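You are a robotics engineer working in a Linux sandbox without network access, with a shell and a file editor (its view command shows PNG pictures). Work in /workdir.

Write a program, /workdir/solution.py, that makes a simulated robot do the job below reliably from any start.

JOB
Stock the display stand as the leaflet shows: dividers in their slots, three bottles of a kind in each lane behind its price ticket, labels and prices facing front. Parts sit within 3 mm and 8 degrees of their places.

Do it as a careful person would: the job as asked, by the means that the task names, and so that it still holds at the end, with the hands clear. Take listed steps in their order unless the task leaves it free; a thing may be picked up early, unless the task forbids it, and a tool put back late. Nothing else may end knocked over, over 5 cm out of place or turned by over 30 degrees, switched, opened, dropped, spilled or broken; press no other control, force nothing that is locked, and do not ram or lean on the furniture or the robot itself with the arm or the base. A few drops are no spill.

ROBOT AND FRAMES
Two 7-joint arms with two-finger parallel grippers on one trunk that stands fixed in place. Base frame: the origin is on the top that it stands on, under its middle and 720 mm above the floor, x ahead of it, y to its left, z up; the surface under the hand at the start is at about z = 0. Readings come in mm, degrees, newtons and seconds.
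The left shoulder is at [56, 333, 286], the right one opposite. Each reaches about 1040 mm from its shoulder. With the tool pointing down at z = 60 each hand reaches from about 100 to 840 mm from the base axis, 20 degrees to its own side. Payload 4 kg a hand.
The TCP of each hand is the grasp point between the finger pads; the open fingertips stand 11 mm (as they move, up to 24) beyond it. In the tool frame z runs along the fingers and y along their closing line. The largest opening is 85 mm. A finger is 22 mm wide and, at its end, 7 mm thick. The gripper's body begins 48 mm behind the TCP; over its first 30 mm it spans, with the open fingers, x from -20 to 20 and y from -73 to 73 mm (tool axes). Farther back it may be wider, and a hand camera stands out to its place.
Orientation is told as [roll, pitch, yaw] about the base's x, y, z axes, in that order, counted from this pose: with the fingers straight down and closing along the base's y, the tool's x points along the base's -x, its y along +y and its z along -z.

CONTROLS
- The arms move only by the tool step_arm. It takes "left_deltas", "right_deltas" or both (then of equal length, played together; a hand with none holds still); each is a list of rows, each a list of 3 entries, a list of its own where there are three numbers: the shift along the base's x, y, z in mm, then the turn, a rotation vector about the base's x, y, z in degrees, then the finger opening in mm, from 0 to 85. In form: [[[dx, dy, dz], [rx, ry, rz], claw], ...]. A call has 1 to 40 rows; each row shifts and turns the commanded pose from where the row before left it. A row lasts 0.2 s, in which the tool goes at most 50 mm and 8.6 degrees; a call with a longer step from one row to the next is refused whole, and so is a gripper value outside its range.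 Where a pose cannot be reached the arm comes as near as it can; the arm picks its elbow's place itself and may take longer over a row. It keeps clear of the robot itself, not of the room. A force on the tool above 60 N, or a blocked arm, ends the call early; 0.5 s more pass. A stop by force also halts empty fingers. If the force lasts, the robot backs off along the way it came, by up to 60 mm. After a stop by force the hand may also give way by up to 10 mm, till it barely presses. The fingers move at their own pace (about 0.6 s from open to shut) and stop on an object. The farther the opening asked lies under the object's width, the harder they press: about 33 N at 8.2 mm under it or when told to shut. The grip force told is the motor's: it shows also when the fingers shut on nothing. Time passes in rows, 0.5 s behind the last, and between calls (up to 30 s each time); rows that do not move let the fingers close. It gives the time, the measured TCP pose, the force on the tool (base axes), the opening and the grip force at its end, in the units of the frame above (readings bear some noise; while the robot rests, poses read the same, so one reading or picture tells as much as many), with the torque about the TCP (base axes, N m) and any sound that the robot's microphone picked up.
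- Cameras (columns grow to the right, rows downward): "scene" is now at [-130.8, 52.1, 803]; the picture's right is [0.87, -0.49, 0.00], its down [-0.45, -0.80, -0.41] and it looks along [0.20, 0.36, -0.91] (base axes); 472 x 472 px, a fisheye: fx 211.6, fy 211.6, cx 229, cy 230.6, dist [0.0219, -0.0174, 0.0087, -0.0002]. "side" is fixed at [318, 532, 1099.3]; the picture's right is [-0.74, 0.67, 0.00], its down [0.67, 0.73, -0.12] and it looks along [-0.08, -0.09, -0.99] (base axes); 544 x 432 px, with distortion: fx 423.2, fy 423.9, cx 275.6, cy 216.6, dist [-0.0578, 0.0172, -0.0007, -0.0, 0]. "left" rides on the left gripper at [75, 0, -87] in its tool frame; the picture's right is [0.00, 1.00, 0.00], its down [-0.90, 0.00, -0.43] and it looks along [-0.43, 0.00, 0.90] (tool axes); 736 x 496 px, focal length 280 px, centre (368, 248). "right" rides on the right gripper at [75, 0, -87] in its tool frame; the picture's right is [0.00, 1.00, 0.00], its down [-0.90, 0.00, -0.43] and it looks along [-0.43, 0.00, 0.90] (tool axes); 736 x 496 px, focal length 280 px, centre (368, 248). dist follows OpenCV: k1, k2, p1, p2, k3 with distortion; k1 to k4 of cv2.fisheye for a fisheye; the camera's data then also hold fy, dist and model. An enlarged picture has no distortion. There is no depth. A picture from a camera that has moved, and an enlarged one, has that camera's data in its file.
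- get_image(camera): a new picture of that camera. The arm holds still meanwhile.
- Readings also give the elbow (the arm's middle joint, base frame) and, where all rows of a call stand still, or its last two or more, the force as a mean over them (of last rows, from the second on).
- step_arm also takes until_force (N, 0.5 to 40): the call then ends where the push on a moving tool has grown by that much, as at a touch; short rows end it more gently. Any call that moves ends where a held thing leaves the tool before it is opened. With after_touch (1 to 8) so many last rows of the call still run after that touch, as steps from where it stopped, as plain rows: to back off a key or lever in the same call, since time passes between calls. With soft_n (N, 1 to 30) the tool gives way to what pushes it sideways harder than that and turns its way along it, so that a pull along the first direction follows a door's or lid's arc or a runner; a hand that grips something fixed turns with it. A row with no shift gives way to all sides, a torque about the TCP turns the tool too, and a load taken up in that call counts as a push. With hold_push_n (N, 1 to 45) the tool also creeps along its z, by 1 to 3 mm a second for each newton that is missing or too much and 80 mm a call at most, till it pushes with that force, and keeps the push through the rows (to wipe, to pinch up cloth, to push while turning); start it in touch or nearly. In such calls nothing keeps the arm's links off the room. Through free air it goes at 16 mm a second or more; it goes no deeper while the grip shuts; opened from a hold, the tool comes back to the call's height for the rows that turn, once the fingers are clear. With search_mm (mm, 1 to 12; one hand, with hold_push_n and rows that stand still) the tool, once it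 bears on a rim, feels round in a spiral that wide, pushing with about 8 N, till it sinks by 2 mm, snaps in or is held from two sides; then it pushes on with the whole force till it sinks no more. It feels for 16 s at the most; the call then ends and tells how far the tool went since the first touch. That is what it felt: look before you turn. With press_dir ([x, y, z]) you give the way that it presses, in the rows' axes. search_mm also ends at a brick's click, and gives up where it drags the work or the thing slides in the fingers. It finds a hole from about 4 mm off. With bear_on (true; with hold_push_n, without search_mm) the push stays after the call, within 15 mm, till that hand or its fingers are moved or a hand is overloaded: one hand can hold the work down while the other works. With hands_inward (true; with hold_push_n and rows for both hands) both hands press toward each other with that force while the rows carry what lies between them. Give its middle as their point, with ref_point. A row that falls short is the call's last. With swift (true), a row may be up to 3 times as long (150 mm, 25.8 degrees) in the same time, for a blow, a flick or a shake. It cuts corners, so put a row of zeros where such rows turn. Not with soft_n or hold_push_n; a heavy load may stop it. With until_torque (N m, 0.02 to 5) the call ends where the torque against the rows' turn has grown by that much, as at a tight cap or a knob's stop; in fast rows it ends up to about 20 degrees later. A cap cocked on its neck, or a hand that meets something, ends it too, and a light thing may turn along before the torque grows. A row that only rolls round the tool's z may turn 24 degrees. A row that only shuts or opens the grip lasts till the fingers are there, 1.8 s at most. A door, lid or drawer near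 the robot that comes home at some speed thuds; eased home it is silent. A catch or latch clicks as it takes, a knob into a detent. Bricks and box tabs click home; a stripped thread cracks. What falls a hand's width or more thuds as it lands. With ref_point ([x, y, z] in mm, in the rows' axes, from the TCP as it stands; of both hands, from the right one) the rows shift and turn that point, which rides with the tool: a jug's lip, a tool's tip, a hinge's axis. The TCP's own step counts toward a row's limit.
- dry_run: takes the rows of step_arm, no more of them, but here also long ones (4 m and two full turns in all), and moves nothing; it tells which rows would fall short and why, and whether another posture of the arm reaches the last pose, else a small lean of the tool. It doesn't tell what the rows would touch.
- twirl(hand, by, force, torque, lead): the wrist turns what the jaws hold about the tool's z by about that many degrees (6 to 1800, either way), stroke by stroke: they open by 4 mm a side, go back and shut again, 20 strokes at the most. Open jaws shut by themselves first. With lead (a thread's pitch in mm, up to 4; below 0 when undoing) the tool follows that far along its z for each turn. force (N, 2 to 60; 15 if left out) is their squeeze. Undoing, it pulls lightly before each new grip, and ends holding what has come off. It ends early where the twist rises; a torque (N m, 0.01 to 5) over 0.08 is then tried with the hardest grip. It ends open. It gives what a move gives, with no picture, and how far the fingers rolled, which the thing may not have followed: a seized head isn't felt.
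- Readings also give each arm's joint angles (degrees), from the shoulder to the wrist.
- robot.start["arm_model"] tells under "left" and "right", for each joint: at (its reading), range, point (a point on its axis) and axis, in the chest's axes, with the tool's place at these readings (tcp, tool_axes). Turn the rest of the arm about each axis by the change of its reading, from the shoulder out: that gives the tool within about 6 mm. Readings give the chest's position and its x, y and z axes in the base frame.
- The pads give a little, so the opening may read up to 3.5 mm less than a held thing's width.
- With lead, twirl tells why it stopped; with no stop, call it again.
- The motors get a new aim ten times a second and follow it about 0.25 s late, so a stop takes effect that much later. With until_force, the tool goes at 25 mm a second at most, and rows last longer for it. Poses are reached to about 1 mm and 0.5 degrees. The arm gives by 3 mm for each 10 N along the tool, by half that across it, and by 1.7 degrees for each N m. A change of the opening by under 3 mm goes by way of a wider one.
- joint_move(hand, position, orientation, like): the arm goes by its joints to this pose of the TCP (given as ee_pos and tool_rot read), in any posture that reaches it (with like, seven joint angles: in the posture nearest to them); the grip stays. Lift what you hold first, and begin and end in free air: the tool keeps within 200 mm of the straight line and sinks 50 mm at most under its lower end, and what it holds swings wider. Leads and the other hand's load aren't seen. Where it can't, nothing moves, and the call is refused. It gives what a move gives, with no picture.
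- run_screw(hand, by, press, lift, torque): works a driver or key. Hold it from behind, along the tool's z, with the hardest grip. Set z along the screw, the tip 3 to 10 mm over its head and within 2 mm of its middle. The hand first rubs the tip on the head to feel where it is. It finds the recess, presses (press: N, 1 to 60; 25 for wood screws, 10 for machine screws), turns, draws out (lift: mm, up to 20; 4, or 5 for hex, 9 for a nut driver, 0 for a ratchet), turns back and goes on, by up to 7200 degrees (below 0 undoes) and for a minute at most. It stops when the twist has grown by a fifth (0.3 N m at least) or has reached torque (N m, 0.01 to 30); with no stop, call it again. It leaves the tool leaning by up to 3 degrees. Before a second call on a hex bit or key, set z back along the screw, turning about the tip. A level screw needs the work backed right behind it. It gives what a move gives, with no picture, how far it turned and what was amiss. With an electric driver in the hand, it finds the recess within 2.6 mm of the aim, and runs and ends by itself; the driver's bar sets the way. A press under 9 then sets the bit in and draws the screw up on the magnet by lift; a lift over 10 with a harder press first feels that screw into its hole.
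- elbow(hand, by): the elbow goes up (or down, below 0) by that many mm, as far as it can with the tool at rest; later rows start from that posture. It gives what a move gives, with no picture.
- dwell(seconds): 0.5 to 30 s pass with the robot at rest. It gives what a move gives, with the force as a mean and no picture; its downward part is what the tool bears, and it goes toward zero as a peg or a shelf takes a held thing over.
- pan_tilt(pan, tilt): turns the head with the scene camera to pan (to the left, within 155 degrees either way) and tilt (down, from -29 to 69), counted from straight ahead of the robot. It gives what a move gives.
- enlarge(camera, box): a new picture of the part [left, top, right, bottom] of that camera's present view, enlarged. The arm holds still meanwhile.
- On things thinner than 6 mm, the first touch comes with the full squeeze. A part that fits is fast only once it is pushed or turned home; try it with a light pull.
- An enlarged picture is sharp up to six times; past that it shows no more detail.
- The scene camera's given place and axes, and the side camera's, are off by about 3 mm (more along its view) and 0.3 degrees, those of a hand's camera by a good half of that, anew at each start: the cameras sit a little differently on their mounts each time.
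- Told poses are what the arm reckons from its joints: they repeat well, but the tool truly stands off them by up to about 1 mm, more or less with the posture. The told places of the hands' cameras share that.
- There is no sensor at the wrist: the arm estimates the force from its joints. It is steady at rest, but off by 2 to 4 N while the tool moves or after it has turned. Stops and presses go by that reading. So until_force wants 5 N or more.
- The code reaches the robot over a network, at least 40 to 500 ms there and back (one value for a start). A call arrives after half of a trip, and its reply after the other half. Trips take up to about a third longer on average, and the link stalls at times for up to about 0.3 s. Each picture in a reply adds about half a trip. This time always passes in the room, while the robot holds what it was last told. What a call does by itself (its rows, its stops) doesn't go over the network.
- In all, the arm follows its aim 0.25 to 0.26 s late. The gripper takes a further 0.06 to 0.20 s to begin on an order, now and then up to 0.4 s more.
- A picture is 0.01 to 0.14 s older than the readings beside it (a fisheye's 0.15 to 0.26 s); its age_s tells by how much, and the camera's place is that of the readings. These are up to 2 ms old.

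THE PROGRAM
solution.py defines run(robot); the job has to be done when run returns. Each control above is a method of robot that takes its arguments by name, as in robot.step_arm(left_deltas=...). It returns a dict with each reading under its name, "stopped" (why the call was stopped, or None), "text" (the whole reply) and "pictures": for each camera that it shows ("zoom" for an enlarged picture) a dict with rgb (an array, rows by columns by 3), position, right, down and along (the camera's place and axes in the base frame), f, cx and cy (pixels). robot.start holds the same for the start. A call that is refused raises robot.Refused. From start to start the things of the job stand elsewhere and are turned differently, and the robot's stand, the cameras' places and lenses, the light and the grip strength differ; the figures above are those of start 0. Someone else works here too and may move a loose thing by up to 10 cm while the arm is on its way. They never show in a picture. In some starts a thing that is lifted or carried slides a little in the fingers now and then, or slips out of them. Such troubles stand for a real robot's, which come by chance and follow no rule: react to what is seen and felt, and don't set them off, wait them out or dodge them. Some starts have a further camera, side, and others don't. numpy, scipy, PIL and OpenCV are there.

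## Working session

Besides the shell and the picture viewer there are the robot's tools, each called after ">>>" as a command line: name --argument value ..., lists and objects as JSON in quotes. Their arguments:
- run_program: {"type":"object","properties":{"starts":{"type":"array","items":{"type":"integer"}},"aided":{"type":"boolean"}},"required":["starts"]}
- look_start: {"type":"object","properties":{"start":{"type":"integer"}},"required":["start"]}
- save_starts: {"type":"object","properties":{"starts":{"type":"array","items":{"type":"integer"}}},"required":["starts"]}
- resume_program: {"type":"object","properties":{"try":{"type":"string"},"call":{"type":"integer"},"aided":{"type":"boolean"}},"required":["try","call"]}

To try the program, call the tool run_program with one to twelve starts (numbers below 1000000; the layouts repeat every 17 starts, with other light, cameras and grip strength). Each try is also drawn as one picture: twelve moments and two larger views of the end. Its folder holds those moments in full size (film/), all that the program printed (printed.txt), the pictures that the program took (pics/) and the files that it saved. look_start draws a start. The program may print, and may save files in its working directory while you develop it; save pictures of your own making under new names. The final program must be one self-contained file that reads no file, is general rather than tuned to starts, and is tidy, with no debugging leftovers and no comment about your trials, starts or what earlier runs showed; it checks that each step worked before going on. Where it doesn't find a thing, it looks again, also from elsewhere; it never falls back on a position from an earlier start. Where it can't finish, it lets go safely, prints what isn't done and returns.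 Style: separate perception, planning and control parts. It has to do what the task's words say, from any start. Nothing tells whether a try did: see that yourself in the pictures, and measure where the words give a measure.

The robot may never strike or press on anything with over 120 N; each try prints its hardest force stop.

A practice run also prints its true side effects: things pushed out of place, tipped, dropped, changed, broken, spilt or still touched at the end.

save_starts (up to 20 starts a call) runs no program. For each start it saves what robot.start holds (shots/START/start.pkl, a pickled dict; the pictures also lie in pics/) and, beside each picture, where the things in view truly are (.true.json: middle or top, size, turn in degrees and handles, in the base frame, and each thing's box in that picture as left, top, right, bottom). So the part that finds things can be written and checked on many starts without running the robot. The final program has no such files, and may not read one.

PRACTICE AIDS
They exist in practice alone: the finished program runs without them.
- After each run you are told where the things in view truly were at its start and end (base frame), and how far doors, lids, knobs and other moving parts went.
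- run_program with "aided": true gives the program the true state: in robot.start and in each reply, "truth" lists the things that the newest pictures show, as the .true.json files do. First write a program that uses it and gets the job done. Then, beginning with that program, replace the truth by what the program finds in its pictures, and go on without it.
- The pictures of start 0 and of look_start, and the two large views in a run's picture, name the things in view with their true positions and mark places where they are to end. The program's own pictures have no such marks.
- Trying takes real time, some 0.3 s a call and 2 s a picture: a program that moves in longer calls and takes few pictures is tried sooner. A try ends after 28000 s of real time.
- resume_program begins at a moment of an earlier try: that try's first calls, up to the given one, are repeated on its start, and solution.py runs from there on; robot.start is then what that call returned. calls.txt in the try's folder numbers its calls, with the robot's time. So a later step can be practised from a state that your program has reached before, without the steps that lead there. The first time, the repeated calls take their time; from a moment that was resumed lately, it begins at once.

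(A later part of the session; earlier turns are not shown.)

```bash
cd /workdir && cat src/24_spot.py src/26_scene.py
```

```text
WORK_AREA = ((20, 660), (-800, 900))


class Face:
    """A flat patch of paint by which a thing is spotted, in the xy plane of a pose.

    Its form is a "rectangle", a "disc", or a "band", of which only the two sides along x count.
    """

    def __init__(self, paint, pose, size, form="rectangle"):
        self.paint, self.pose, self.half = paint, pose, np.array([*size, 0]) / 2
        angles = np.linspace(0, 2 * np.pi, 12, endpoint=False)
        ring, sides = np.column_stack([np.cos(angles), np.sin(angles), 0 * angles]), grid(np.linspace(-0.9, 0.9, 6), (-1, 1), [0])
        rim, self.outward = {"rectangle": (np.clip(1.5 * ring, -1, 1), np.rint(0.9 * ring)),
                             "disc": (ring, ring), "band": (sides, sides * Y)}[form]
        self.rim = self.half * rim

    def probes(self, margin):
        """Points just inside the rim, and their partners just outside."""
        inner = self.rim - min(margin, self.half[1]) * self.outward
        return moved(self.pose, np.vstack([inner, self.rim + margin * self.outward]))


class Spotter:
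    """Finds poses at which a thing's faces show their paint, and end, where they should in all views."""

    def __init__(self, views, known=()):
        self.views = views
        self.tones = [view.tones() for view in views]
        self.open = [~view.covered(view.hand, 6) & ~view.covered(known, 1) for view in views]
        self.random = np.random.default_rng(0)

    def spot(self, faces, postures, freedom, area=WORK_AREA):
        """The best poses and their scores from 0 to 1, best first.

        postures are poses of the thing above the origin; freedom scales its shifts and turns in base axes.
        """
        charts = [[np.dstack([(1 + likeness(seen, face.paint)) * free, seen]) for seen, free in zip(self.tones, self.open)]
                  for face in faces]
        poses = np.vstack([self._seeds(faces[0], charts[0], posture, area, 30000 // len(postures)) for posture in postures])
        poses, scores = self._thinned(poses, self._scores(faces, charts, poses, 6))
        size = faces[0].half.max()
        for step in np.geomspace(0.25 * size, 1, 8 * np.count_nonzero(freedom)):
            trials = self._varied(poses, faces[0], step * np.multiply(freedom, [1, 1, 1] + 3 * [50 / size]))
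            scores = self._scores(faces, charts, trials.reshape(-1, 4, 4), min(2 + step, 8)).reshape(len(poses), -1)
            poses, scores = self._thinned(trials[np.arange(len(poses)), scores.argmax(1)], scores.max(1))
        return list(zip(poses, scores))

    @staticmethod
    def _thinned(poses, scores):
        """The best poses in order, but only a few in each small square of the table."""
        kept, counts = [], collections.Counter()
        for index in np.argsort(-scores):
            square = poses[index, 0, 3] // 12, poses[index, 1, 3] // 12
            counts[square] += 1
            if counts[square] <= 3 and len(kept) < 400:
                kept.append(index)
        return poses[kept], scores[kept]

    def _seeds(self, face, charts, posture, area, count):
        """Poses, turned at random, that put the face's middle where many views show its paint."""
        middle = (posture @ face.pose)[:3, 3]
        points = grid(np.arange(*area[0], 5), np.arange(*area[1], 5), [middle[2]])
        values = np.array([view.look_up(chart, points)[:, 0] for view, chart in zip(self.views, charts)])
        votes = (np.maximum(values - 1, 0).sum(0) / ((values > 0).sum(0) + 1.5)) ** 4 + 1e-12
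        poses = np.tile(np.eye(4), (count, 1, 1))
        poses[:, :3, :3] = Rotation.from_rotvec(np.outer(self.random.uniform(0, 2 * np.pi, count), Z)).as_matrix()
        poses[:, :3, 3] = self.random.choice(points, count, p=votes / votes.sum())
        return poses @ shift(*-middle) @ posture

    def _varied(self, poses, face, spread, count=5):
        """For each pose, itself and some others that are shifted and turned about the face's middle."""
        changes = self.random.normal(size=(len(poses), count, 6)) * self.random.random((len(poses), count, 6)) * spread
        changes[:, 0] = 0
        turns = Rotation.from_rotvec(changes[..., 3:].reshape(-1, 3), degrees=True).as_matrix()
        trials = (poses @ face.pose)[:, None].repeat(count, 1)
        trials[..., :3, :3] = turns.reshape(-1, count, 3, 3) @ trials[..., :3, :3]
        trials[..., :3, 3] += changes[..., :3]
        return trials @ inverse(face.pose)

    def _scores(self, faces, charts, poses, margin):
        scores = []
        for face, face_charts in zip(faces, charts):
            points = moved_by_each(poses, face.probes(margin))
            placed, merit, weight = poses @ face.pose, 0, 3
            for view, chart in zip(self.views, face_charts):
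                inner, outer = np.split(view.look_up(chart, points), 2, axis=1)
                seen = (inner[..., 0] > 0) & (outer[..., 0] > 0)
                contrast = (inner - outer) ** 2 @ np.float32([0, 15, 60, 60])
                facing = abs(dot(placed[:, :3, 2], unit(view.eye - placed[:, :3, 3])))
                merit = merit + facing * (seen * (inner[..., 0] - 1) * (contrast + 0.1) / (contrast + 1)).sum(1)
                weight = weight + facing * seen.sum(1)
            scores.append(merit / weight)
        return np.prod(scores, axis=0) ** (1 / len(faces))


ON_LEVEL, ANY_WAY = (1, 1, 0, 0, 0, 1), (1, 1, 1, 1, 1, 1)


def find_white(views):
    """The colour that a camera gives to white: that of the brightest pale surfaces in its views."""
    colours = np.vstack([view.rgb[::4, ::4].reshape(-1, 3) for view in views])
    return np.median(colours[colours.min(1) >= np.percentile(colours.min(1), 98)], axis=0)


def best_views(views, points, others=(), most=5):
    """The views that show the most of some points from the nearest."""
    def worth(view):
        return view.shows(points, others).mean() * view.focal / np.linalg.norm(view.eye - points.mean(0))
    return sorted(views, key=worth, reverse=True)[:most]


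def tones_of(views, points, normal, others=(), facing=0.15):
    """The tones of points on a flat surface, from all the views that face it."""
    seen = [np.zeros((0, 3))]
    for view in views:
        shown = view.shows(points + 2 * normal, others) & (dot(unit(view.eye - points), normal) > facing)
        if shown.any():
            seen.append(view.tones(points[shown]))
    return np.vstack(seen)


def find_stand(views, last=None, stocked=()):
    """The stand's pose, or None. It is also sought where it was last; stocked are its parts, in its frame."""
    def fitted(pose):
        parts = [solid for part in stocked for solid in part.at(pose @ part.pose).solids]
        fits = [fit_pose(STAND, [view], pose, (3.5, 3.5, 3, 0.2, 0.2, 1), 12, parts)
                for view in best_views(views, moved(pose, STAND.core), most=4)]
        x, y, *_, yaw = np.median([fit.numbers for fit in fits], axis=0)
        return np.median([fit.support for fit in fits]), upright(*moved(pose, (x, y, 0))[:2], 0, heading(pose[:3, 0]) + yaw)

    looks = [[Face(WHITE, upright(0, 0, STAND_FLOOR, 90), (170, 232), "band"),
              Face(WHITE, shift(z=48) @ turn(X * 14), (232, 209), "band")]]
    if stocked:
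        wall = Face(shaded(WHITE), shift(0, 100, 44) @ turn(X * 90), (232, 60))
        looks.append([part_face(part, part.pose) for part in [*stocked[-4:][::-1], stocked[0]]] + [wall])
    spotter = Spotter(views)
    spotted = [spotter.spot(faces, [np.eye(4)], ON_LEVEL)[0][0] for faces in looks]
    guesses = [pose @ turn(Z * yaw) for pose in spotted for yaw in (0, 180)] + ([] if last is None else [last])
    support, pose = max((fitted(fitted(pose)[1]) for pose in guesses), key=lambda pair: pair[0])
    return pose if support > 0.65 else None


def read_lanes(views, stand):
    """The lanes' products from left to right, by the colours of the headers on the back wall, or None."""
    headers = [tones_of(views, moved(stand, grid(x + np.arange(-26, 27, 2), [98.7], range(52, 69, 2))), -stand[:3, 1])
               for x in LANES]
    if min(map(len, headers)) < 100:
        return None
    hues = np.array([header[:, 1:].mean(0) for header in headers])

    def agreement(products):
        return dot(unit(hues - hues.mean(0)), unit(tones(np.array([p.ticket_paint[-1] for p in products]))[:, 1:])).min()

    best = max(itertools.permutations(PRODUCTS), key=agreement)
    return best if agreement(best) > 0.3 else None


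def face_points(plate, side, xs, zs):
    return moved(plate.pose, grid(xs, [side * plate.shape.thickness / 2], zs))


def read_ticket(ticket, views, others=()):
    """The ticket's pose with the price at its front and, if that is in sight, the name at its top."""
    yellow = 0.0
    for side in (-1, 1):
        seen = tones_of(views, face_points(ticket, side, range(-22, 23, 4), range(15, 28, 3)), side * ticket.pose[:3, 1], others)
        yellow += side * (likeness(seen, YELLOW) - likeness(seen, ticket.product.ticket_paint)).sum()
    ticket = ticket.at(ticket.flipped(Z)) if yellow > 0 else ticket
    foot, head = [tones_of(views, face_points(ticket, -1, range(-8, 9), zs), -ticket.pose[:3, 1], others)
                  for zs in (range(3, 8), range(35, 40))]
    if ticket.tilt > 20 and min(len(foot), len(head)) > 40 and foot[:, 0].mean() > head[:, 0].mean() + 0.1:
        return ticket.flipped(Y)
    return ticket.pose


def paint_share(part, views, others=()):
    """How well a part's cap or faces show their paint, from 0 to 1; 1 if they are out of sight."""
    if part.is_bottle:
        seen = tones_of(views, moved(part.pose, grid((-11, 0, 11), (-11, 0, 11), [part.shape.height])), part.pose[:3, 2], others)
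    else:
        xs = np.linspace(-0.4, 0.4, 9) * part.shape.length
        seen = np.vstack([tones_of(views, face_points(part, side, xs, (14, 22, 30)), side * part.pose[:3, 1], others, 0.3)
                          for side in (-1, 1)])
    return likeness(seen, shaded(part_face(part).paint)).mean() if len(seen) > 4 else 1.0


def freedom(part, within):
    """How far a part may be off in its own axes: one that stands keeps its height and stays upright."""
    rise, tilt = (0.4, 0.1) if part.stands else (within / 3, 3.0)
    return within / 3, within / 3, rise, tilt, tilt, 0.001 if part.is_bottle else max(tilt, within / 5)


def fit_part(part, views, others, within, spread=None):
    middle = shift(z=part.shape.height / 2)

    def place(numbers):
        return [part.pose @ middle @ nudge(numbers) @ inverse(middle)] * len(views)

    return EdgeFit(part.shape, views, place, spread or freedom(part, within), others).search(within).refine()


def measure(part, views, others, within, spread=None):
    """Brings a part's pose up to date; False if it isn't there."""
    fit = fit_part(part, views, others, within, spread)
    found = fit.support > 0.45 and paint_share(part.at(fit.pose), views, others) > 0.2
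    part.pose = fit.pose if found else part.pose
    return found


def find_seat(plate, place, views, others):
    """Gives a plate the pose of its place, or a raised one if it has not gone home; False if it isn't there."""
    plate.pose = place.pose
    fit = fit_part(plate, views, others, 10, (0.3, 0.2, 4, 1.0, 2, 0.15))
    home = fit_part(plate, views, others, 2, (0.5, 0.3, 0.1, 1.5, 0.05, 0.15))
    rise = moved(inverse(place.pose) @ fit.pose, grid((-plate.shape.length / 2, plate.shape.length / 2), [0], [0]))[:, 2].max()
    if rise > 6 and fit.support > max(home.support + 0.04, 0.5) and fit.count > 150:
        plate.pose = fit.pose
    return paint_share(plate, views, others) > 0.15


def find_front(part, views, others, least=0.25):
    """Turns a standing bottle's pose to where its label is; False if the views don't tell."""
    if not part.is_bottle or part.tilt > 20:
        return True
    angle, clarity = read_label(part, views, others)
    if clarity > least:
        part.pose = part.pose @ turn(Z * angle)
    return clarity > least


def see_in_hand(part, view, held):
    """A held part's pose in the tool frame, as its own hand's camera shows it, or None."""
    spread = (2.5, 0.3, 7, 1, 4, 0.01) if part.is_bottle else (0.01, 0.3, 0.01, 0.7, 0.01, 0.7)
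    pads = shift(z=fingertip(view.opening) - 8)

    def place(numbers):
        return [view.tool @ pads @ nudge(numbers) @ inverse(pads) @ held]

    fit = EdgeFit(part.shape, [view], place, spread).search(16 if part.is_bottle else 3, 4000).refine()
    return inverse(view.tool) @ fit.pose if fit.support > 0.5 else None


def find_end(plate, view):
    """How far a held plate, seen edge-on, is shifted along itself: its top is even as far as its end."""
    shape, side = plate.shape, np.sign(view.tool[:3, 0] @ plate.pose[:3, 0])
    steps = np.arange(-12, 12, 0.1)
    points = moved(plate.pose, grid(side * (shape.length / 2 + steps), np.linspace(-0.3, 0.3, 9) * shape.thickness, [shape.height]))
    shown = view.shows(points).reshape(len(steps), -1).all(1)
    seen = view.tones(points).reshape(len(steps), -1, 3).mean(1)
    sharp, smooth = [np.linalg.norm(ndimage.gaussian_filter1d(seen, blur, axis=0, order=1), axis=1) for blur in (2, 10)]
    change = shown * np.maximum(sharp - smooth - 0.004, 0)
    edge = change / (change + 0.02)
    merit = edge - (edge * (steps[:, None] - steps > 1.6)).max(1) - 0.002 * steps**2
    return side * steps[merit.argmax()] if merit.max() > 0.15 else 0.0


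class SlipCheck:
    """Tells from the hand camera how a part sits in the fingers. A bottle is compared with a first view."""

    def __init__(self, part, held, view=None):
        self.part, self.held, self.first = part, held, view and see_in_hand(part, view, held)

    def pose(self, view, others):
        """The part's present pose in the tool frame."""
        part, held, now = self.part, self.held, see_in_hand(self.part, view, self.held)
        if not part.is_bottle:
            now = held if now is None else now
            along = shift(x=find_end(part.at(view.tool @ now), view))
            self.held = held @ along
            return now @ along
        if now is not None:
            now = now if self.first is None else now @ inverse(self.first) @ held
            held = now if gap(now, held) > 2.5 else held
        angle, clarity = read_label(part.at(view.tool @ held), [view], others, 24)
        return held @ turn(Z * angle * (clarity > 0.4 and abs(angle) > 2.5))


class Clutter:
    """Where the table is bare, and the space that unknown things, such as the leaflet, may take up.

    Space is free if some view looks through it at the table or at a known thing.
    """

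    CELL = 15.0

    def __init__(self, views, known, stand):
        self.axes = [np.arange(0, 850, self.CELL), np.arange(*WORK_AREA[1], self.CELL), np.arange(0, 300, self.CELL)]
        points, size = grid(*self.axes), [len(axis) for axis in self.axes]
        around = moved(stand, grid(range(-200, 201, 10), range(-200, 201, 10), [0]))
        around = around[np.min([solid.distance(around) for solid in known], axis=0) > 15]
        table = np.median(tones_of(views, around, Z), axis=0)
        bare = free = shown = 0
        for view in views:
            open_ = ~view.covered(view.hand, 6)
            on_table = ndimage.binary_erosion((abs(view.tones() - table) < (0.55, 0.065, 0.075)).all(-1), iterations=3)
            bare = bare + view.look_up(np.float32(on_table & open_), points)
            free = free + view.look_up(np.float32((on_table | view.covered(known, 4)) & open_), points)
            shown = shown + view.look_up(np.float32(open_), points)
        beyond_robot = (points[:, 0] > 280) & (points[:, 2] < points[:, 0] - 280)
        taken = ndimage.binary_opening(((free == 0) & (shown >= 3) & beyond_robot).reshape(size), np.ones((2, 2, 2)))
        self._room = (ndimage.distance_transform_edt(~taken) - ndimage.distance_transform_edt(taken) - 0.5) * self.CELL
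        self._bare = ndimage.distance_transform_edt(bare.reshape(size)[..., 0] >= 2) * self.CELL

    def room(self, points):
        """The distance from each point to unknown things; below 0 within them."""
        cells = (points - [axis[0] for axis in self.axes]) / self.CELL
        above = np.maximum(points[..., 2] - self.axes[2][-1], 0)
        return ndimage.map_coordinates(self._room, np.moveaxis(cells, -1, 0), order=1, mode="nearest") + 3 * above

    def bare_spots(self, radius):
        return grid(*self.axes[:2], [0])[self._bare.ravel() > radius]


class Scene:
    """The stand, its places, and the parts that are known to be somewhere and are not in a hand."""

    def __init__(self, stand, products):
        self.stand, self.places = stand, leaflet_places(products)
        self.parts, self.holders, self.clutter = [], [], None

    def on_stand(self, place):
        return place.at(self.stand @ place.pose)

    def over_stand(self, point, margin=0.0):
        return (abs(moved(inverse(self.stand), point)[..., :2]) < np.add((116, 101.5), margin)).all(-1)

    def part_solids(self, without=None):
        return [solid for part in self.parts if part is not without for solid in part.solids]

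    def solids(self, without=None):
        return STAND.at(self.stand) + self.holders + self.part_solids(without)

    def missing(self, kind):
        return sum(place.is_like(kind) for place in self.places) - sum(part.is_like(kind) for part in self.parts)

    def occupant(self, place):
        """The part that stands in a place, well or badly, or None."""
        misses = [(part.miss(self.on_stand(place))[0], part) for part in self.parts if part.is_like(place) and part.tilt < 20]
        return next((part for miss, part in misses if miss < 20), None)

    def is_filled(self, place, slack):
        """Whether the place's part is within slack mm of it, and within as many degrees as go with that."""
        part, slack = self.occupant(place), slack if place.is_bottle else 3.0
        return part is not None and bool(np.all(np.array(part.miss(self.on_stand(place))) <= (slack, slack * 8 / 3)))

    def loose(self):
        """The parts that are not in a place."""
        placed = [self.occupant(place) for place in self.places]
        return [part for part in self.parts if part not in placed]

    def strays(self):
        return [part for part in self.loose() if self.over_stand(moved(part.pose, part.shape.skin)).any()]

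    def is_blocked(self, place, part):
        way_in = [place.at(shift(z=height) @ self.stand @ place.pose) for height in (0, 40)]
        return any(stray.overlaps(way) or way.overlaps(stray) for stray in self.strays() if stray is not part for way in way_in)

    def candidates(self, place):
        """The parts of which one is to be moved next in order to fill a place."""
        loose = [part for part in self.loose() if part.is_like(place)]
        return ([part for part in self.strays() if part.is_bottle or part in loose]
                or [part for part in [self.occupant(place)] if part] or [part for part in loose if not part.stands] or loose)

    def move_stand(self, stand):
        for part in self.parts:
            if self.over_stand(part.middle):
                part.pose = stand @ inverse(self.stand) @ part.pose
        self.stand = stand

    def measure_stand(self, view, held=()):
        """Brings the stand's pose up to date from a close view; False if it isn't where it was."""
        fit = self._fit_stand(view, held)
        if fit.count > 120 and fit.support > 0.6:
            self.move_stand(fit.pose)
        return fit.count <= 120 or fit.support > 0.6

    def _fit_stand(self, view, held=()):
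        level = upright(*self.stand[:2, 3], 0, heading(self.stand[:3, 0]))
        return fit_pose(STAND, [view], level, (2, 2, 0.6, 0.08, 0.08, 0.5), 7, [*self.part_solids(), *held])

    def inspect(self, views):
        """Measures the parts in the stand against the stand itself; False if something isn't there."""
        fits = [fit for fit in map(self._fit_stand, views) if fit.support > 0.55]
        if len(fits) < 2:
            return False
        views, count = [fit.views[0].carried(self.stand @ inverse(fit.pose)) for fit in fits], len(self.parts)
        for place, part in [(place, self.occupant(place)) for place in self.places if self.occupant(place)]:
            others = self.solids(part)
            if not (measure(part, views, others, 10) if part.is_bottle else find_seat(part, self.on_stand(place), views, others)):
                self.parts.remove(part)
            find_front(part, views, others)
        return len(self.parts) == count

    def survey(self, views):
        """Finds anew all the parts but those that are in their places."""
        self.parts = [part for part in map(self.occupant, self.places) if part]
        self._find_standing_bottles(views)
        self._find_racked_plates(views)
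        for kind in {place.name: place for place in self.places}.values():
            if self.missing(kind):
                self._find_fallen(kind, views)
        for part in self.loose():
            self._find_front(part, views)
        self.clutter = Clutter(views, self.solids(), self.stand)

    def _admit(self, part, views):
        """Takes in a supposed part if there is room for it and its edges are seen."""
        if self.missing(part) and not any(part.overlaps(other) or other.overlaps(part) for other in self.parts):
            others = self.solids()
            if measure(part, best_views(views, moved(part.pose, part.shape.core), others), others, 8):
                self.parts.append(part)

    def _admit_best(self, found, views, least):
        """Tries distinct (score, part) pairs, best first."""
        tried = []
        for score, part in sorted(found, key=lambda pair: -pair[0]):
            if score > least and len(tried) < 30 and not any(p.is_like(part) and p.miss(part)[0] < 6 for p in tried):
                tried.append(part)
                self._admit(part.at(part.pose), views)

    def _find_standing_bottles(self, views):
        spotter, found = Spotter(views, self.part_solids()), []
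        for product, floor in itertools.product(PRODUCTS, (0, STAND_FLOOR)):
            kind = Part(product.bottle, product, np.eye(4))
            found += [(score, kind.at(pose)) for pose, score in spotter.spot([part_face(kind)], [shift(z=floor)], (1, 1, 0, 0, 0, 0))
                      if self.over_stand(pose[:3, 3]) == (floor > 0) and self.missing(kind)]
        self._admit_best(found, views, 0.4)

    def _find_racked_plates(self, views):
        spotter, known = Spotter(views, self.part_solids()), list(self.parts)
        for kind in {place.name: place for place in self.places if not place.is_bottle and self.missing(place)}.values():
            band = (Face(WOOD, shift(z=8), (70, 36), "band") if kind.product
                    else Face(SLATE, shift(z=DIVIDER.height), (DIVIDER.length, DIVIDER.thickness), "band"))
            found = spotter.spot([part_face(kind), band], [shift(z=HOLDER_FLOOR)], ON_LEVEL)
            self._admit_best([(score, kind.at(pose)) for pose, score in found if not self.over_stand(pose[:3, 3])],
                             views, 0.15 if kind.product else 0.27)
        if not self.holders:
            self.holders = [solid for part in self.parts if part not in known for solid in holder_of(part)]

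    def _find_fallen(self, kind, views):
        shape, lying = kind.shape, turn(X * 90) @ shift(z=-kind.shape.height / 2)
        if kind.is_bottle:
            faces = [Face(paint, shift(z=np.mean(ends)) @ turn(X * 90), (2 * radius, np.ptp(ends)))
                     for paint, radius, ends in ((kind.product.label_paint, shape.radius, shape.label),
                                                 (kind.product.cap_paint, shape.cap_radius, shape.cap))]
            postures = [shift(z=shape.radius + floor) @ lying for floor in (0, STAND_FLOOR, 45)]
        else:
            faces = [part_face(kind)]
            postures = [shift(z=height) @ turn(X * roll) @ lying for height, roll in ((2, 0), (16, 0), (20, 50), (35, 40), (55, 0))]
        found = Spotter(views, self.part_solids()).spot(faces, postures, ANY_WAY)
        self._admit_best([(score, kind.at(pose)) for pose, score in found if moved(pose, shape.corners)[:, 2].min() > -12],
                         views, 0.2)

    def _find_front(self, part, views):
        """Turns a part's pose so that its top is up and its front is where the print says."""
        others = self.solids(part)
        views = best_views(views, moved(part.pose, part.shape.core), others, 10)
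        if not part.is_bottle and part.tilt > 90:
            part.pose = part.flipped(X)
        if part.shape is TICKET:
            part.pose = read_ticket(part, views, others)
        find_front(part, views, others, 0)


def part_face(part, pose=np.eye(4)):
    """The top of a bottle's cap, or the face of a plate."""
    shape = part.shape
    if part.is_bottle:
        return Face(part.product.cap_paint, pose @ shift(z=shape.height), 2 * [2 * shape.cap_radius], "disc")
    paint = part.product.ticket_paint + YELLOW if part.product else SLATE
    return Face(paint, pose @ shift(z=shape.height / 2) @ turn(X * 90), (shape.length, shape.height))


def holder_of(plate):
    """The piece of the rack or of the ticket strip in which a plate stands."""
    if plate.product:
        return [block((-44, 44), (-18, 18), (-HOLDER_FLOOR, 8)).at(plate.pose)]
    return [block(xs, (-18, 18), (-HOLDER_FLOOR, top)).at(plate.pose)
            for xs, top in (((-58, -42), 15), ((-42, 42), 0), ((42, 58), 15))]
```

```bash
cd /workdir && cat src/30_kinematics.py src/32_grasps.py src/34_planner.py
```

```text
# ======================================================================================
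# Planning: reach, clearance and the choice of grasps and views
# ======================================================================================

class Reach:
    """What one arm can reach with its elbow up, and paths that swing round its base."""

    UPPER_ARM, FOREARM, HAND = 420.8, 314.3, 309.5

    def __init__(self, shoulder):
        self.shoulder = np.asarray(shoulder, float)

    def _wrist(self, poses):
        return poses[..., :3, 3] - self.HAND * poses[..., :3, 2] - self.shoulder

    def bearing(self, pose):
        return heading(self._wrist(pose))

    def spin(self, poses):
        """The tool's turn about its own axis, counted from the middle of the last joint's range."""
        elbow_axis = unit(np.cross(Z, self._wrist(poses)))
        return angle_about(poses[..., :3, 2], -elbow_axis, poses[..., :3, 1])

    def margin(self, poses):
        """Degrees left to the nearest joint limit or singular posture; below 0 is out of reach."""
        wrist, tool = self._wrist(poses), poses[..., :3, 2]
        span = np.linalg.norm(wrist, axis=-1)
        upper, fore = self.UPPER_ARM, self.FOREARM
        elbow_bend = np.degrees(np.arccos(np.clip((span**2 - upper**2 - fore**2) / (2 * upper * fore), -1, 1)))
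        dip = np.arccos(np.clip((span**2 + fore**2 - upper**2) / (2 * span * fore), -1, 1))[..., None]
        elbow_axis = unit(np.cross(Z, wrist))
        forearm = unit(wrist) * np.cos(dip) + np.cross(elbow_axis, unit(wrist)) * np.sin(dip)
        wrist_axis = unit(np.cross(forearm, tool))
        wrist_bend = angle_between(forearm, tool)
        forearm_roll = angle_about(forearm, elbow_axis, wrist_axis)
        spin = self.spin(poses)
        last_joint = spin - angle_about(tool, elbow_axis, wrist_axis)
        radius = np.linalg.norm(wrist[..., :2], axis=-1)
        return np.min([elbow_bend - 20, 141 - elbow_bend, wrist_bend - 18, 112 - wrist_bend,
                       75 - abs(forearm_roll), 160 - abs(spin), 160 - abs(last_joint), (radius - 170) / 4], axis=0)

    def _coordinates(self, pose):
        wrist = self._wrist(pose)
        lean = turn(-Z * heading(wrist))[:3, :3] @ pose[:3, 2]
        return np.array([heading(wrist), np.hypot(*wrist[:2]), pose[2, 3], self.spin(pose), *lean])

    def _pose(self, coordinates):
        bearing, radius, height, spin = coordinates[:4]
        tool = unit(coordinates[4:])
        across = unit(-Y + tool * tool[1])
        pose = shift(radius + self.HAND * tool[0], self.HAND * tool[1], height)
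        pose[:3, :3] = np.column_stack([np.cross(across, tool), across, tool])
        return upright(*self.shoulder[:2], 0, bearing) @ pose @ turn(Z * spin)

    def swing(self, start, goal, last_joint=None):
        """Poses from start to goal that cut across where they can, but go round the arm's base
        and keep the last joint in its range."""
        first, last = self._coordinates(start), self._coordinates(goal)
        if last_joint is not None:
            first[3] = last_joint + wrapped(first[3] - last_joint)
        shares = np.linspace(0, 1, 2 + int(np.linalg.norm((last - first) * [0.8, 0.1, 0.1, 0.2, 12, 12, 12])))
        path = first + np.outer(shares, last - first)
        sweep = np.radians(np.clip(abs(last[0] - first[0]), 1, 170))
        chord = np.sin(sweep) / (np.sin(sweep * (1 - shares)) / first[1] + np.sin(sweep * shares) / last[1])
        path[:, 1] = np.maximum(chord, np.minimum(path[:, 1], 300))
        return np.array([self._pose(coordinates) for coordinates in path])

    def station(self, bearing, radius, height, spin):
        """A pose with the tool pointing down, given by its bearing and distance from the arm's base."""
        return self._pose(np.array([bearing, radius, height, spin, 0, 0, -1.0]))


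class Lens:
    """What a hand camera shows of points that are given in its tool's frame."""

    def __init__(self, view):
        self.from_tool = inverse(view.told) @ view.tool
        self.focal, self.centre, self.size = view.focal, view.centre, view.size

    def pixels(self, points):
        local = moved(self.from_tool, points)
        return self.centre + self.focal * local[:, :2] / np.maximum(local[:, 2:], 1.0)

    def shows(self, points):
        pixels = self.pixels(points)
        return ((pixels > 8) & (pixels < self.size - 8)).all(1) & ~hidden(gripper_solids(WIDE_OPEN), CAMERA, points, 3)

    def box(self, points, border=45):
        """The part of the picture to enlarge so as to show the points."""
        pixels = np.clip(self.pixels(points), 0, self.size)
        size = np.clip(np.ptp(pixels, axis=0) + 2 * border, self.size / 4, self.size)
        size = self.size * (size / self.size).max()
        corner = np.clip((pixels.min(0) + pixels.max(0) - size) / 2, 0, self.size - size)
        return [int(value) for value in (*corner, *(corner + size))]


CAMERA_AND_WRIST = [block((55, 100), (-22, 22), (-125, -75)), block((0, 85), (-50, 50), (-230, -150)),
                    block((-38, 38), (-38, 38), (-350, -92))]


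def hand_solids(opening):
    return gripper_solids(opening) + CAMERA_AND_WRIST


@functools.lru_cache(None)
def hand_points(opening):
    """Points all over the gripper, its camera and the wrist, in the tool frame."""
    return np.vstack([solid.edge_points(10)[0] for solid in gripper_solids(opening)]
                     + [solid.edge_points(25)[0] for solid in CAMERA_AND_WRIST]
                     + [solid.corners for solid in hand_solids(opening)])


def clearance(poses, points, solids, enough=20.0):
    """For each pose of the tool, the room that its points keep from the solids."""
    points = moved_by_each(np.asarray(poses), points)
    room, low, high = np.full(points.shape[:2], enough), points.min((0, 1)) - enough, points.max((0, 1)) + enough
    for solid in solids:
        first, last = solid.corners.min(0), solid.corners.max(0)
        if (first < high).all() and (last > low).all():
            near = ((points > first - enough) & (points < last + enough)).all(-1)
            room[near] = np.minimum(room[near], solid.distance(points[near]))
    return room.min(1)


@dataclass(eq=False)
class Grasp:
    """The tool's pose in a part's frame, the part's width there, and the opening to come and go with.

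    With a final grasp the part can be set into the stand.
    """
    pose: np.ndarray
    width: float
    opening: float
    cost: float
    final: bool

    @property
    def points(self):
        return closing_points(self.width, self.opening)


@functools.lru_cache(None)
def closing_points(width, opening):
    """The open hand and the shut fingers, whose very tips may touch what a part lies on."""
    shut = hand_points(width)
    return np.vstack([hand_points(opening), shut[shut[:, 2] > -20] - 3 * Z])


def pinch(point, yaw, lean, depth, width):
    """The tool leaning about its closing line, its pads on a point and reaching depth below it."""
    beyond = (depth - 11 * abs(np.sin(np.radians(lean)))) / np.cos(np.radians(lean))
    return upright(*point, yaw) @ turn(Y * lean) @ TOOL_DOWN @ shift(z=beyond - fingertip(width))


def cap_grasps(bottle):
    width = round(2 * bottle.cap_radius)
    return [Grasp(pinch(Z * (bottle.height - 9), yaw, lean, 10 + abs(lean) / 15, width), width, width + 8, abs(lean), True)
            for yaw in range(0, 360, 15) for lean in range(-60, 61, 15)]


def face_grasps(plate):
    """A plate pinched between its faces: over its top edge, or else over one of the others."""
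    offsets, depth, most = ((0, -12, 12, -30, 30, -55, 55), 13, 40) if plate is DIVIDER else ((0,), 9, 60)
    grasps = []
    for x, yaw, lean in itertools.product(offsets, (0, 180), range(-most, most + 1, 10)):
        pose = pinch((x, 0, plate.height - depth), yaw, lean, depth + abs(lean) / 15, plate.thickness)
        corner = moved(inverse(pose), (np.sign(pose[0, 0]) * plate.length / 2, 0, plate.height)) - CAMERA
        end_in_sight = -0.55 < corner[0] / corner[2] < 0.2
        grasps.append(Grasp(pose, plate.thickness, 14, abs(lean) + abs(x) / 2 + 30 * (not end_in_sight), True))
    for roll, yaw, lean in itertools.product((-90, 90, 180), (0, 180), (-30, 0, 30)):
        edge = (plate.height if roll == 180 else plate.length) / 2
        pose = shift(z=plate.height / 2) @ turn(Y * roll) @ pinch(Z * (edge - 8), yaw, lean, 8, plate.thickness)
        grasps.append(Grasp(pose, plate.thickness, 14, 20 + abs(lean) / 2 + edge / 3, False))
    return grasps


def edge_grasps(plate):
    """A plate held between two opposite edges: as it lies flat, or a ticket as it stands."""
    ways = ([(x, 0, plate.height) for x in (0, -25, 25, -60, 60)] if plate is DIVIDER
            else [(0, 0, plate.height), (0, 90, plate.length)])
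    grasps = [Grasp(shift(z=plate.height / 2) @ turn(X * side) @ pinch(X * x, yaw + half, lean, plate.thickness / 2 + 0.8, width),
                    width, width + 18, 30 + 2 * abs(lean) + abs(x) / 2, False)
              for x, yaw, width in ways for side in (-90, 90) for half in (0, 180) for lean in (-20, 0, 20)]
    if plate is TICKET:
        grasps += [Grasp(pinch(Z * (plate.height - 12), yaw, lean, 12, plate.length), plate.length, plate.length + 12,
                         10 + abs(lean) / 3, False) for yaw in (-90, 90) for lean in range(-60, 61, 15)]
    return grasps


@functools.lru_cache(None)
def grasps_of(shape):
    return cap_grasps(shape) if isinstance(shape, BottleShape) else face_grasps(shape) + edge_grasps(shape)


@functools.lru_cache(None)
def handover_costs(plate):
    """What it costs to pass a plate from each grasp (rows) to each grasp of the other hand (columns)."""
    grasps = grasps_of(plate)
    takers = np.array([grasp.pose for grasp in grasps if grasp.width == plate.thickness])
    costs = np.full((len(grasps), len(grasps)), np.inf)
    for row, giver in zip(costs, grasps):
        angles = angle_between(giver.pose[:3, 2], takers[:, :3, 2])
        apart = np.flatnonzero((angles > 55) & (angles < 125))
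        if len(apart):
            solids = hand_solids(giver.width) + gripper_solids(giver.opening)
            room = clearance(inverse(giver.pose) @ takers[apart], hand_points(24), solids)
            row[apart] = np.where(room > 3, 150 + 4 * (20 - room) + abs(angles[apart] - 95), np.inf)
    return costs + [grasp.cost for grasp in grasps]


@dataclass(eq=False)
class Load:
    """A part in a hand: its pose in the tool frame, and where it could be put back."""
    part: Part
    grasp: Grasp
    pose: np.ndarray
    origin: np.ndarray = None
    slip_check: object = None

    @property
    def points(self):
        return np.vstack([hand_points(self.grasp.width), moved(self.pose, self.part.shape.skin)])


TABLE = block((-2000, 2000), (-2000, 2000), (-50, 0))
MAST = block((-150, 35), (-40, 40), (0, 900))
ABOVE_BOTTLES = 138.0
HOVER = 45.0


def towards(azimuth, tilt):
    """The direction that is tilted from straight up toward an azimuth."""
    return (turn(Z * azimuth) @ turn(Y * tilt))[:3, 2]


class Planner:
    """Chooses arms, grasps, views and routes, and learns to shun poses that have failed."""

    def __init__(self, arms):
        self.arms, self.scene, self.failures = arms, None, []
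        self.body = [MAST] + [cylinder(50, 0, 700).at(shift(*arm.reach.shoulder[:2])) for arm in arms]
        self.random = np.random.default_rng(0)

    def other(self, arm):
        return self.arms[arm is self.arms[0]]

    def things(self, arm, without=None):
        """What may be in an arm's way or sight: the known things, and the other hand if that offers a part."""
        other = self.other(arm)
        offering = [solid.at(other.pose) for solid in hand_solids(other.opening)] if other.load else []
        return offering + (self.scene.solids(without) if self.scene else [])

    def shun(self, arm, tool):
        self.failures.append((arm, tool))

    def _strain(self, arm, tools):
        """The cost of tool poses for joints near their ends and for earlier failures; endless out of reach."""
        margin = arm.reach.margin(tools)
        costs = np.where(margin > -4, np.maximum(20 - margin, 0) + 8 * np.maximum(3 - margin, 0), np.inf)
        for failed in (tool for who, tool in self.failures if who is arm):
            costs += 100 * np.maximum(1 - np.linalg.norm((tools - failed)[:, :3] * [1.6, 1.6, 1.6, 0.02], axis=(1, 2)), 0)
        return costs

    def _crowding(self, tools, points, solids, wanted):
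        """The cost of tool poses for having less room than wanted; endless where the hand would touch."""
        room = clearance(tools, points, solids + self.body + [TABLE], wanted)
        unknown = self.scene.clutter.room(moved_by_each(tools, points[::5])).min(1) if self.scene.clutter else 20
        return np.where(room > 1.2, 25 * (1 - room / wanted) + 2 * np.clip(20 - unknown, 0, 40), np.inf)

    def route(self, arm, goal, load, start=None):
        """Three legs, up, across and down: as low as clears everything, and round the robot's body."""
        start, last_joint = (arm.pose, arm.last_joint) if start is None else (start, None)
        points = load.points if load else hand_points(WIDE_OPEN)
        things = self.things(arm, load.part if load else None) + [TABLE]
        lowest = max(min(start[2, 3], goal[2, 3]), 0 if load else ABOVE_BOTTLES + fingertip(0))
        options = []
        for height in np.arange(lowest, max(lowest + 1, 340), 12):
            path = arm.reach.swing(raised(start, height), raised(goal, height), last_joint)
            bow = np.sin(np.linspace(0, np.pi, len(path))) ** 0.7
            for _ in range(6):
                room = clearance(path, points[::3], self.body, 45.0)
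                if room.min() > min(room[0], room[-1]) - 3:
                    break
                path[1:-1, 0, 3] += 25 * bow[1:-1]
            options.append((clearance(path, points, things, 14.0).min(), path))
            if options[-1][0] >= 14:
                break
        path = max(options, key=lambda option: option[0])[1]
        return list(path[:1]), list(path[1:]), [goal]

    def sight_lines(self, arm, part):
        """The slanting directions from which a part is seen best."""
        lines = np.array([towards(azimuth, 38) for azimuth in range(0, 360, 20)])
        points, things = moved(part.pose, part.shape.core), self.things(arm, part)
        worth = np.array([1 - hidden(things, part.middle + 270 * line, points).mean() for line in lines])
        if not part.is_bottle:
            worth *= np.minimum(abs(lines @ part.pose[:3, 1]), 0.45)
        return lines[worth >= 0.8 * worth.max()]

    def viewpoints(self, arm, points, lines, distance, near):
        """Tool poses, best first, that show the points from one of some directions and are turned like a near one."""
        turns = [turn(tilt) @ turn(Z * yaw) for yaw in range(0, 360, 20) for tilt in grid(*2 * [range(-40, 41, 20)], [0])]
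        sights = unit(np.array([(-0.15, 0, 1), (-0.45, 0, 1), (-0.8, 0, 1), (-0.2, -0.5, 1), (-0.2, 0.5, 1)]))
        tools, sights = np.repeat(turns @ near, len(sights), axis=0), np.tile(sights, (len(turns), 1))
        tools[:, :3, 3] = points.mean(0) - dot(tools[:, :3, :3], (CAMERA + distance * sights)[:, None])
        shown = arm.lens.shows(moved_by_each(inverse(tools), points).reshape(-1, 3)).reshape(len(tools), -1)
        costs = (self._strain(arm, tools) + 100 * (1 - shown.mean(1)) + 0.15 * angle_between(tools[:, :3, 2], -Z)
                 + 1.5 * angle_between(-dot(tools[:, :3, :3], sights[:, None])[:, None], lines).min(1)
                 + 0.06 * abs(arm.reach.spin(tools) - arm.reach.spin(near))
                 + np.maximum(ABOVE_BOTTLES + fingertip(0) - tools[:, 2, 3], 0))
        best = np.argsort(costs)[:200]
        costs = costs[best] + self._crowding(tools[best], hand_points(WIDE_OPEN), self.things(arm), 50.0)
        return tools[best[np.argsort(costs)][np.sort(costs) < np.inf]]

    def _handling_costs(self, arm, part, pose):
        """The cost of holding a part at a pose with each grasp, and of lifting it clear from there."""
        grasps = grasps_of(part.shape)
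        tools = pose @ np.array([grasp.pose for grasp in grasps])
        lifted = shift(z=ABOVE_BOTTLES if part.is_bottle else 100) @ tools
        costs = np.maximum(self._strain(arm, tools), self._strain(arm, lifted))
        for fingers in {(grasp.width, grasp.opening) for grasp in grasps}:
            chosen = (costs < np.inf) & [(grasp.width, grasp.opening) == fingers for grasp in grasps]
            if chosen.any():
                costs[chosen] += self._crowding(tools[chosen], closing_points(*fingers), self.scene.solids(part), 8.0)
        return costs

    def placings(self, arm, part, place):
        """For each grasp, the cost of setting a part into a place, and the part's pose there in the stand's frame."""
        grasps = grasps_of(part.shape)
        if not part.is_like(place) or (part.is_bottle and part.tilt > 20) or self.scene.is_blocked(place, part):
            return np.full(len(grasps), np.inf), None
        costs = np.array([self._handling_costs(arm, part, self.scene.stand @ pose) for pose in place.twins])
        return np.where([grasp.final for grasp in grasps], costs.min(0), np.inf), np.array(place.twins)[costs.argmin(0)]

    def _onward_costs(self, part, direct):
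        """For each arm and grasp, the cost of bringing a part to its place when it may be regrasped:
        a bottle is stood on the table for that, and a plate goes from hand to hand."""
        if part.is_bottle:
            return {arm: np.minimum(direct[arm], 200) for arm in self.arms}
        costs = direct
        for _ in range(3):
            costs = {arm: np.minimum(direct[arm], (handover_costs(part.shape) + costs[self.other(arm)]).min(1))
                     for arm in self.arms}
        return costs

    def choose(self, parts, place, active):
        """The best (arm, part, grasp, pose in the stand) for filling a place with one of some parts, or None.

        The pose is None if the part has to be regrasped on its way.
        """
        options = []
        for part in parts:
            grasps = grasps_of(part.shape)
            taking = {arm: self._handling_costs(arm, part, part.pose) + [grasp.cost + 15 * (arm is not active) for grasp in grasps]
                      for arm in self.arms}
            placing = {arm: self.placings(arm, part, place) for arm in self.arms}
            onward = direct = {arm: placing[arm][0] for arm in self.arms}
            if min((taking[arm] + direct[arm]).min() for arm in self.arms) > 180:
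                onward = self._onward_costs(part, direct)
            for arm in self.arms:
                best = np.argmin(taking[arm] + onward[arm])
                pose = placing[arm][1][best] if onward[arm][best] == direct[arm][best] < np.inf else None
                options.append((taking[arm][best] + onward[arm][best], (arm, part, grasps[best], pose)))
        cost, choice = min(options, key=lambda option: option[0], default=(np.inf, None))
        return choice if cost < np.inf else None

    def handover(self, giver, place):
        """The grasp with which the other hand should take a held plate, and the plate's pose for that, or None."""
        taker, part, grasps = self.other(giver), giver.load.part, grasps_of(giver.load.part.shape)
        onward = self._onward_costs(part, {arm: self.placings(arm, part, place)[0] for arm in self.arms})
        costs = handover_costs(part.shape)[grasps.index(giver.load.grasp)] + onward[taker]
        poses = np.tile(np.eye(4), (30000, 1, 1))
        poses[:, :3, :3] = Rotation.from_quat(self.random.normal(size=(len(poses), 4))).as_matrix()
        poses[:, :3, 3] = self.random.uniform((280, -100, 240), (440, 100, 330), (len(poses), 3))
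        for grasp in (grasps[index] for index in np.argsort(costs)[:8] if costs[index] < np.inf):
            strain = 0
            for arm, tools in ((giver, poses @ inverse(giver.load.pose)), (taker, poses @ grasp.pose)):
                strain += self._strain(arm, tools) + self._strain(arm, tools @ shift(z=-2 * HOVER))
                strain += angle_between(tools[:, :3, 2], np.array([0.2, -arm.outward, -1]))
            if strain.min() < 160:
                return grasp, poses[strain.argmin()]
        return None

    def resting_pose(self, arm):
        """An upright pose for a held part on a bare spot of the table, near the stand, or None."""
        spots = self.scene.clutter.bare_spots(50)
        room = np.min([solid.distance(spots + 10 * Z) for solid in self.scene.solids()], axis=0)
        spots = spots[room > np.ptp(arm.load.part.shape.corners[:, 0]) / 2 + 35]
        spots = spots[np.argsort(np.linalg.norm(spots - self.scene.stand[:3, 3], axis=1))[:900:3]]
        if not len(spots):
            return None
        poses = np.array([upright(*spot, yaw) for spot in spots for yaw in range(0, 360, 30)])
        tools = poses @ inverse(arm.load.pose)
        costs = (self._strain(arm, tools) + self._strain(arm, shift(z=ABOVE_BOTTLES) @ tools)
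                 + 0.1 * np.linalg.norm((poses - self.scene.stand)[:, :3, 3], axis=1)
                 + sum(np.maximum(270 - np.linalg.norm(poses[:, :2, 3] - each.reach.shoulder[:2], axis=1), 0) for each in self.arms))
        best = np.argsort(costs)[:200]
        costs = costs[best] + self._crowding(tools[best], arm.load.grasp.points, self.scene.solids(), 15.0)
        return poses[best[costs.argmin()]] if costs.min() < np.inf else None
```

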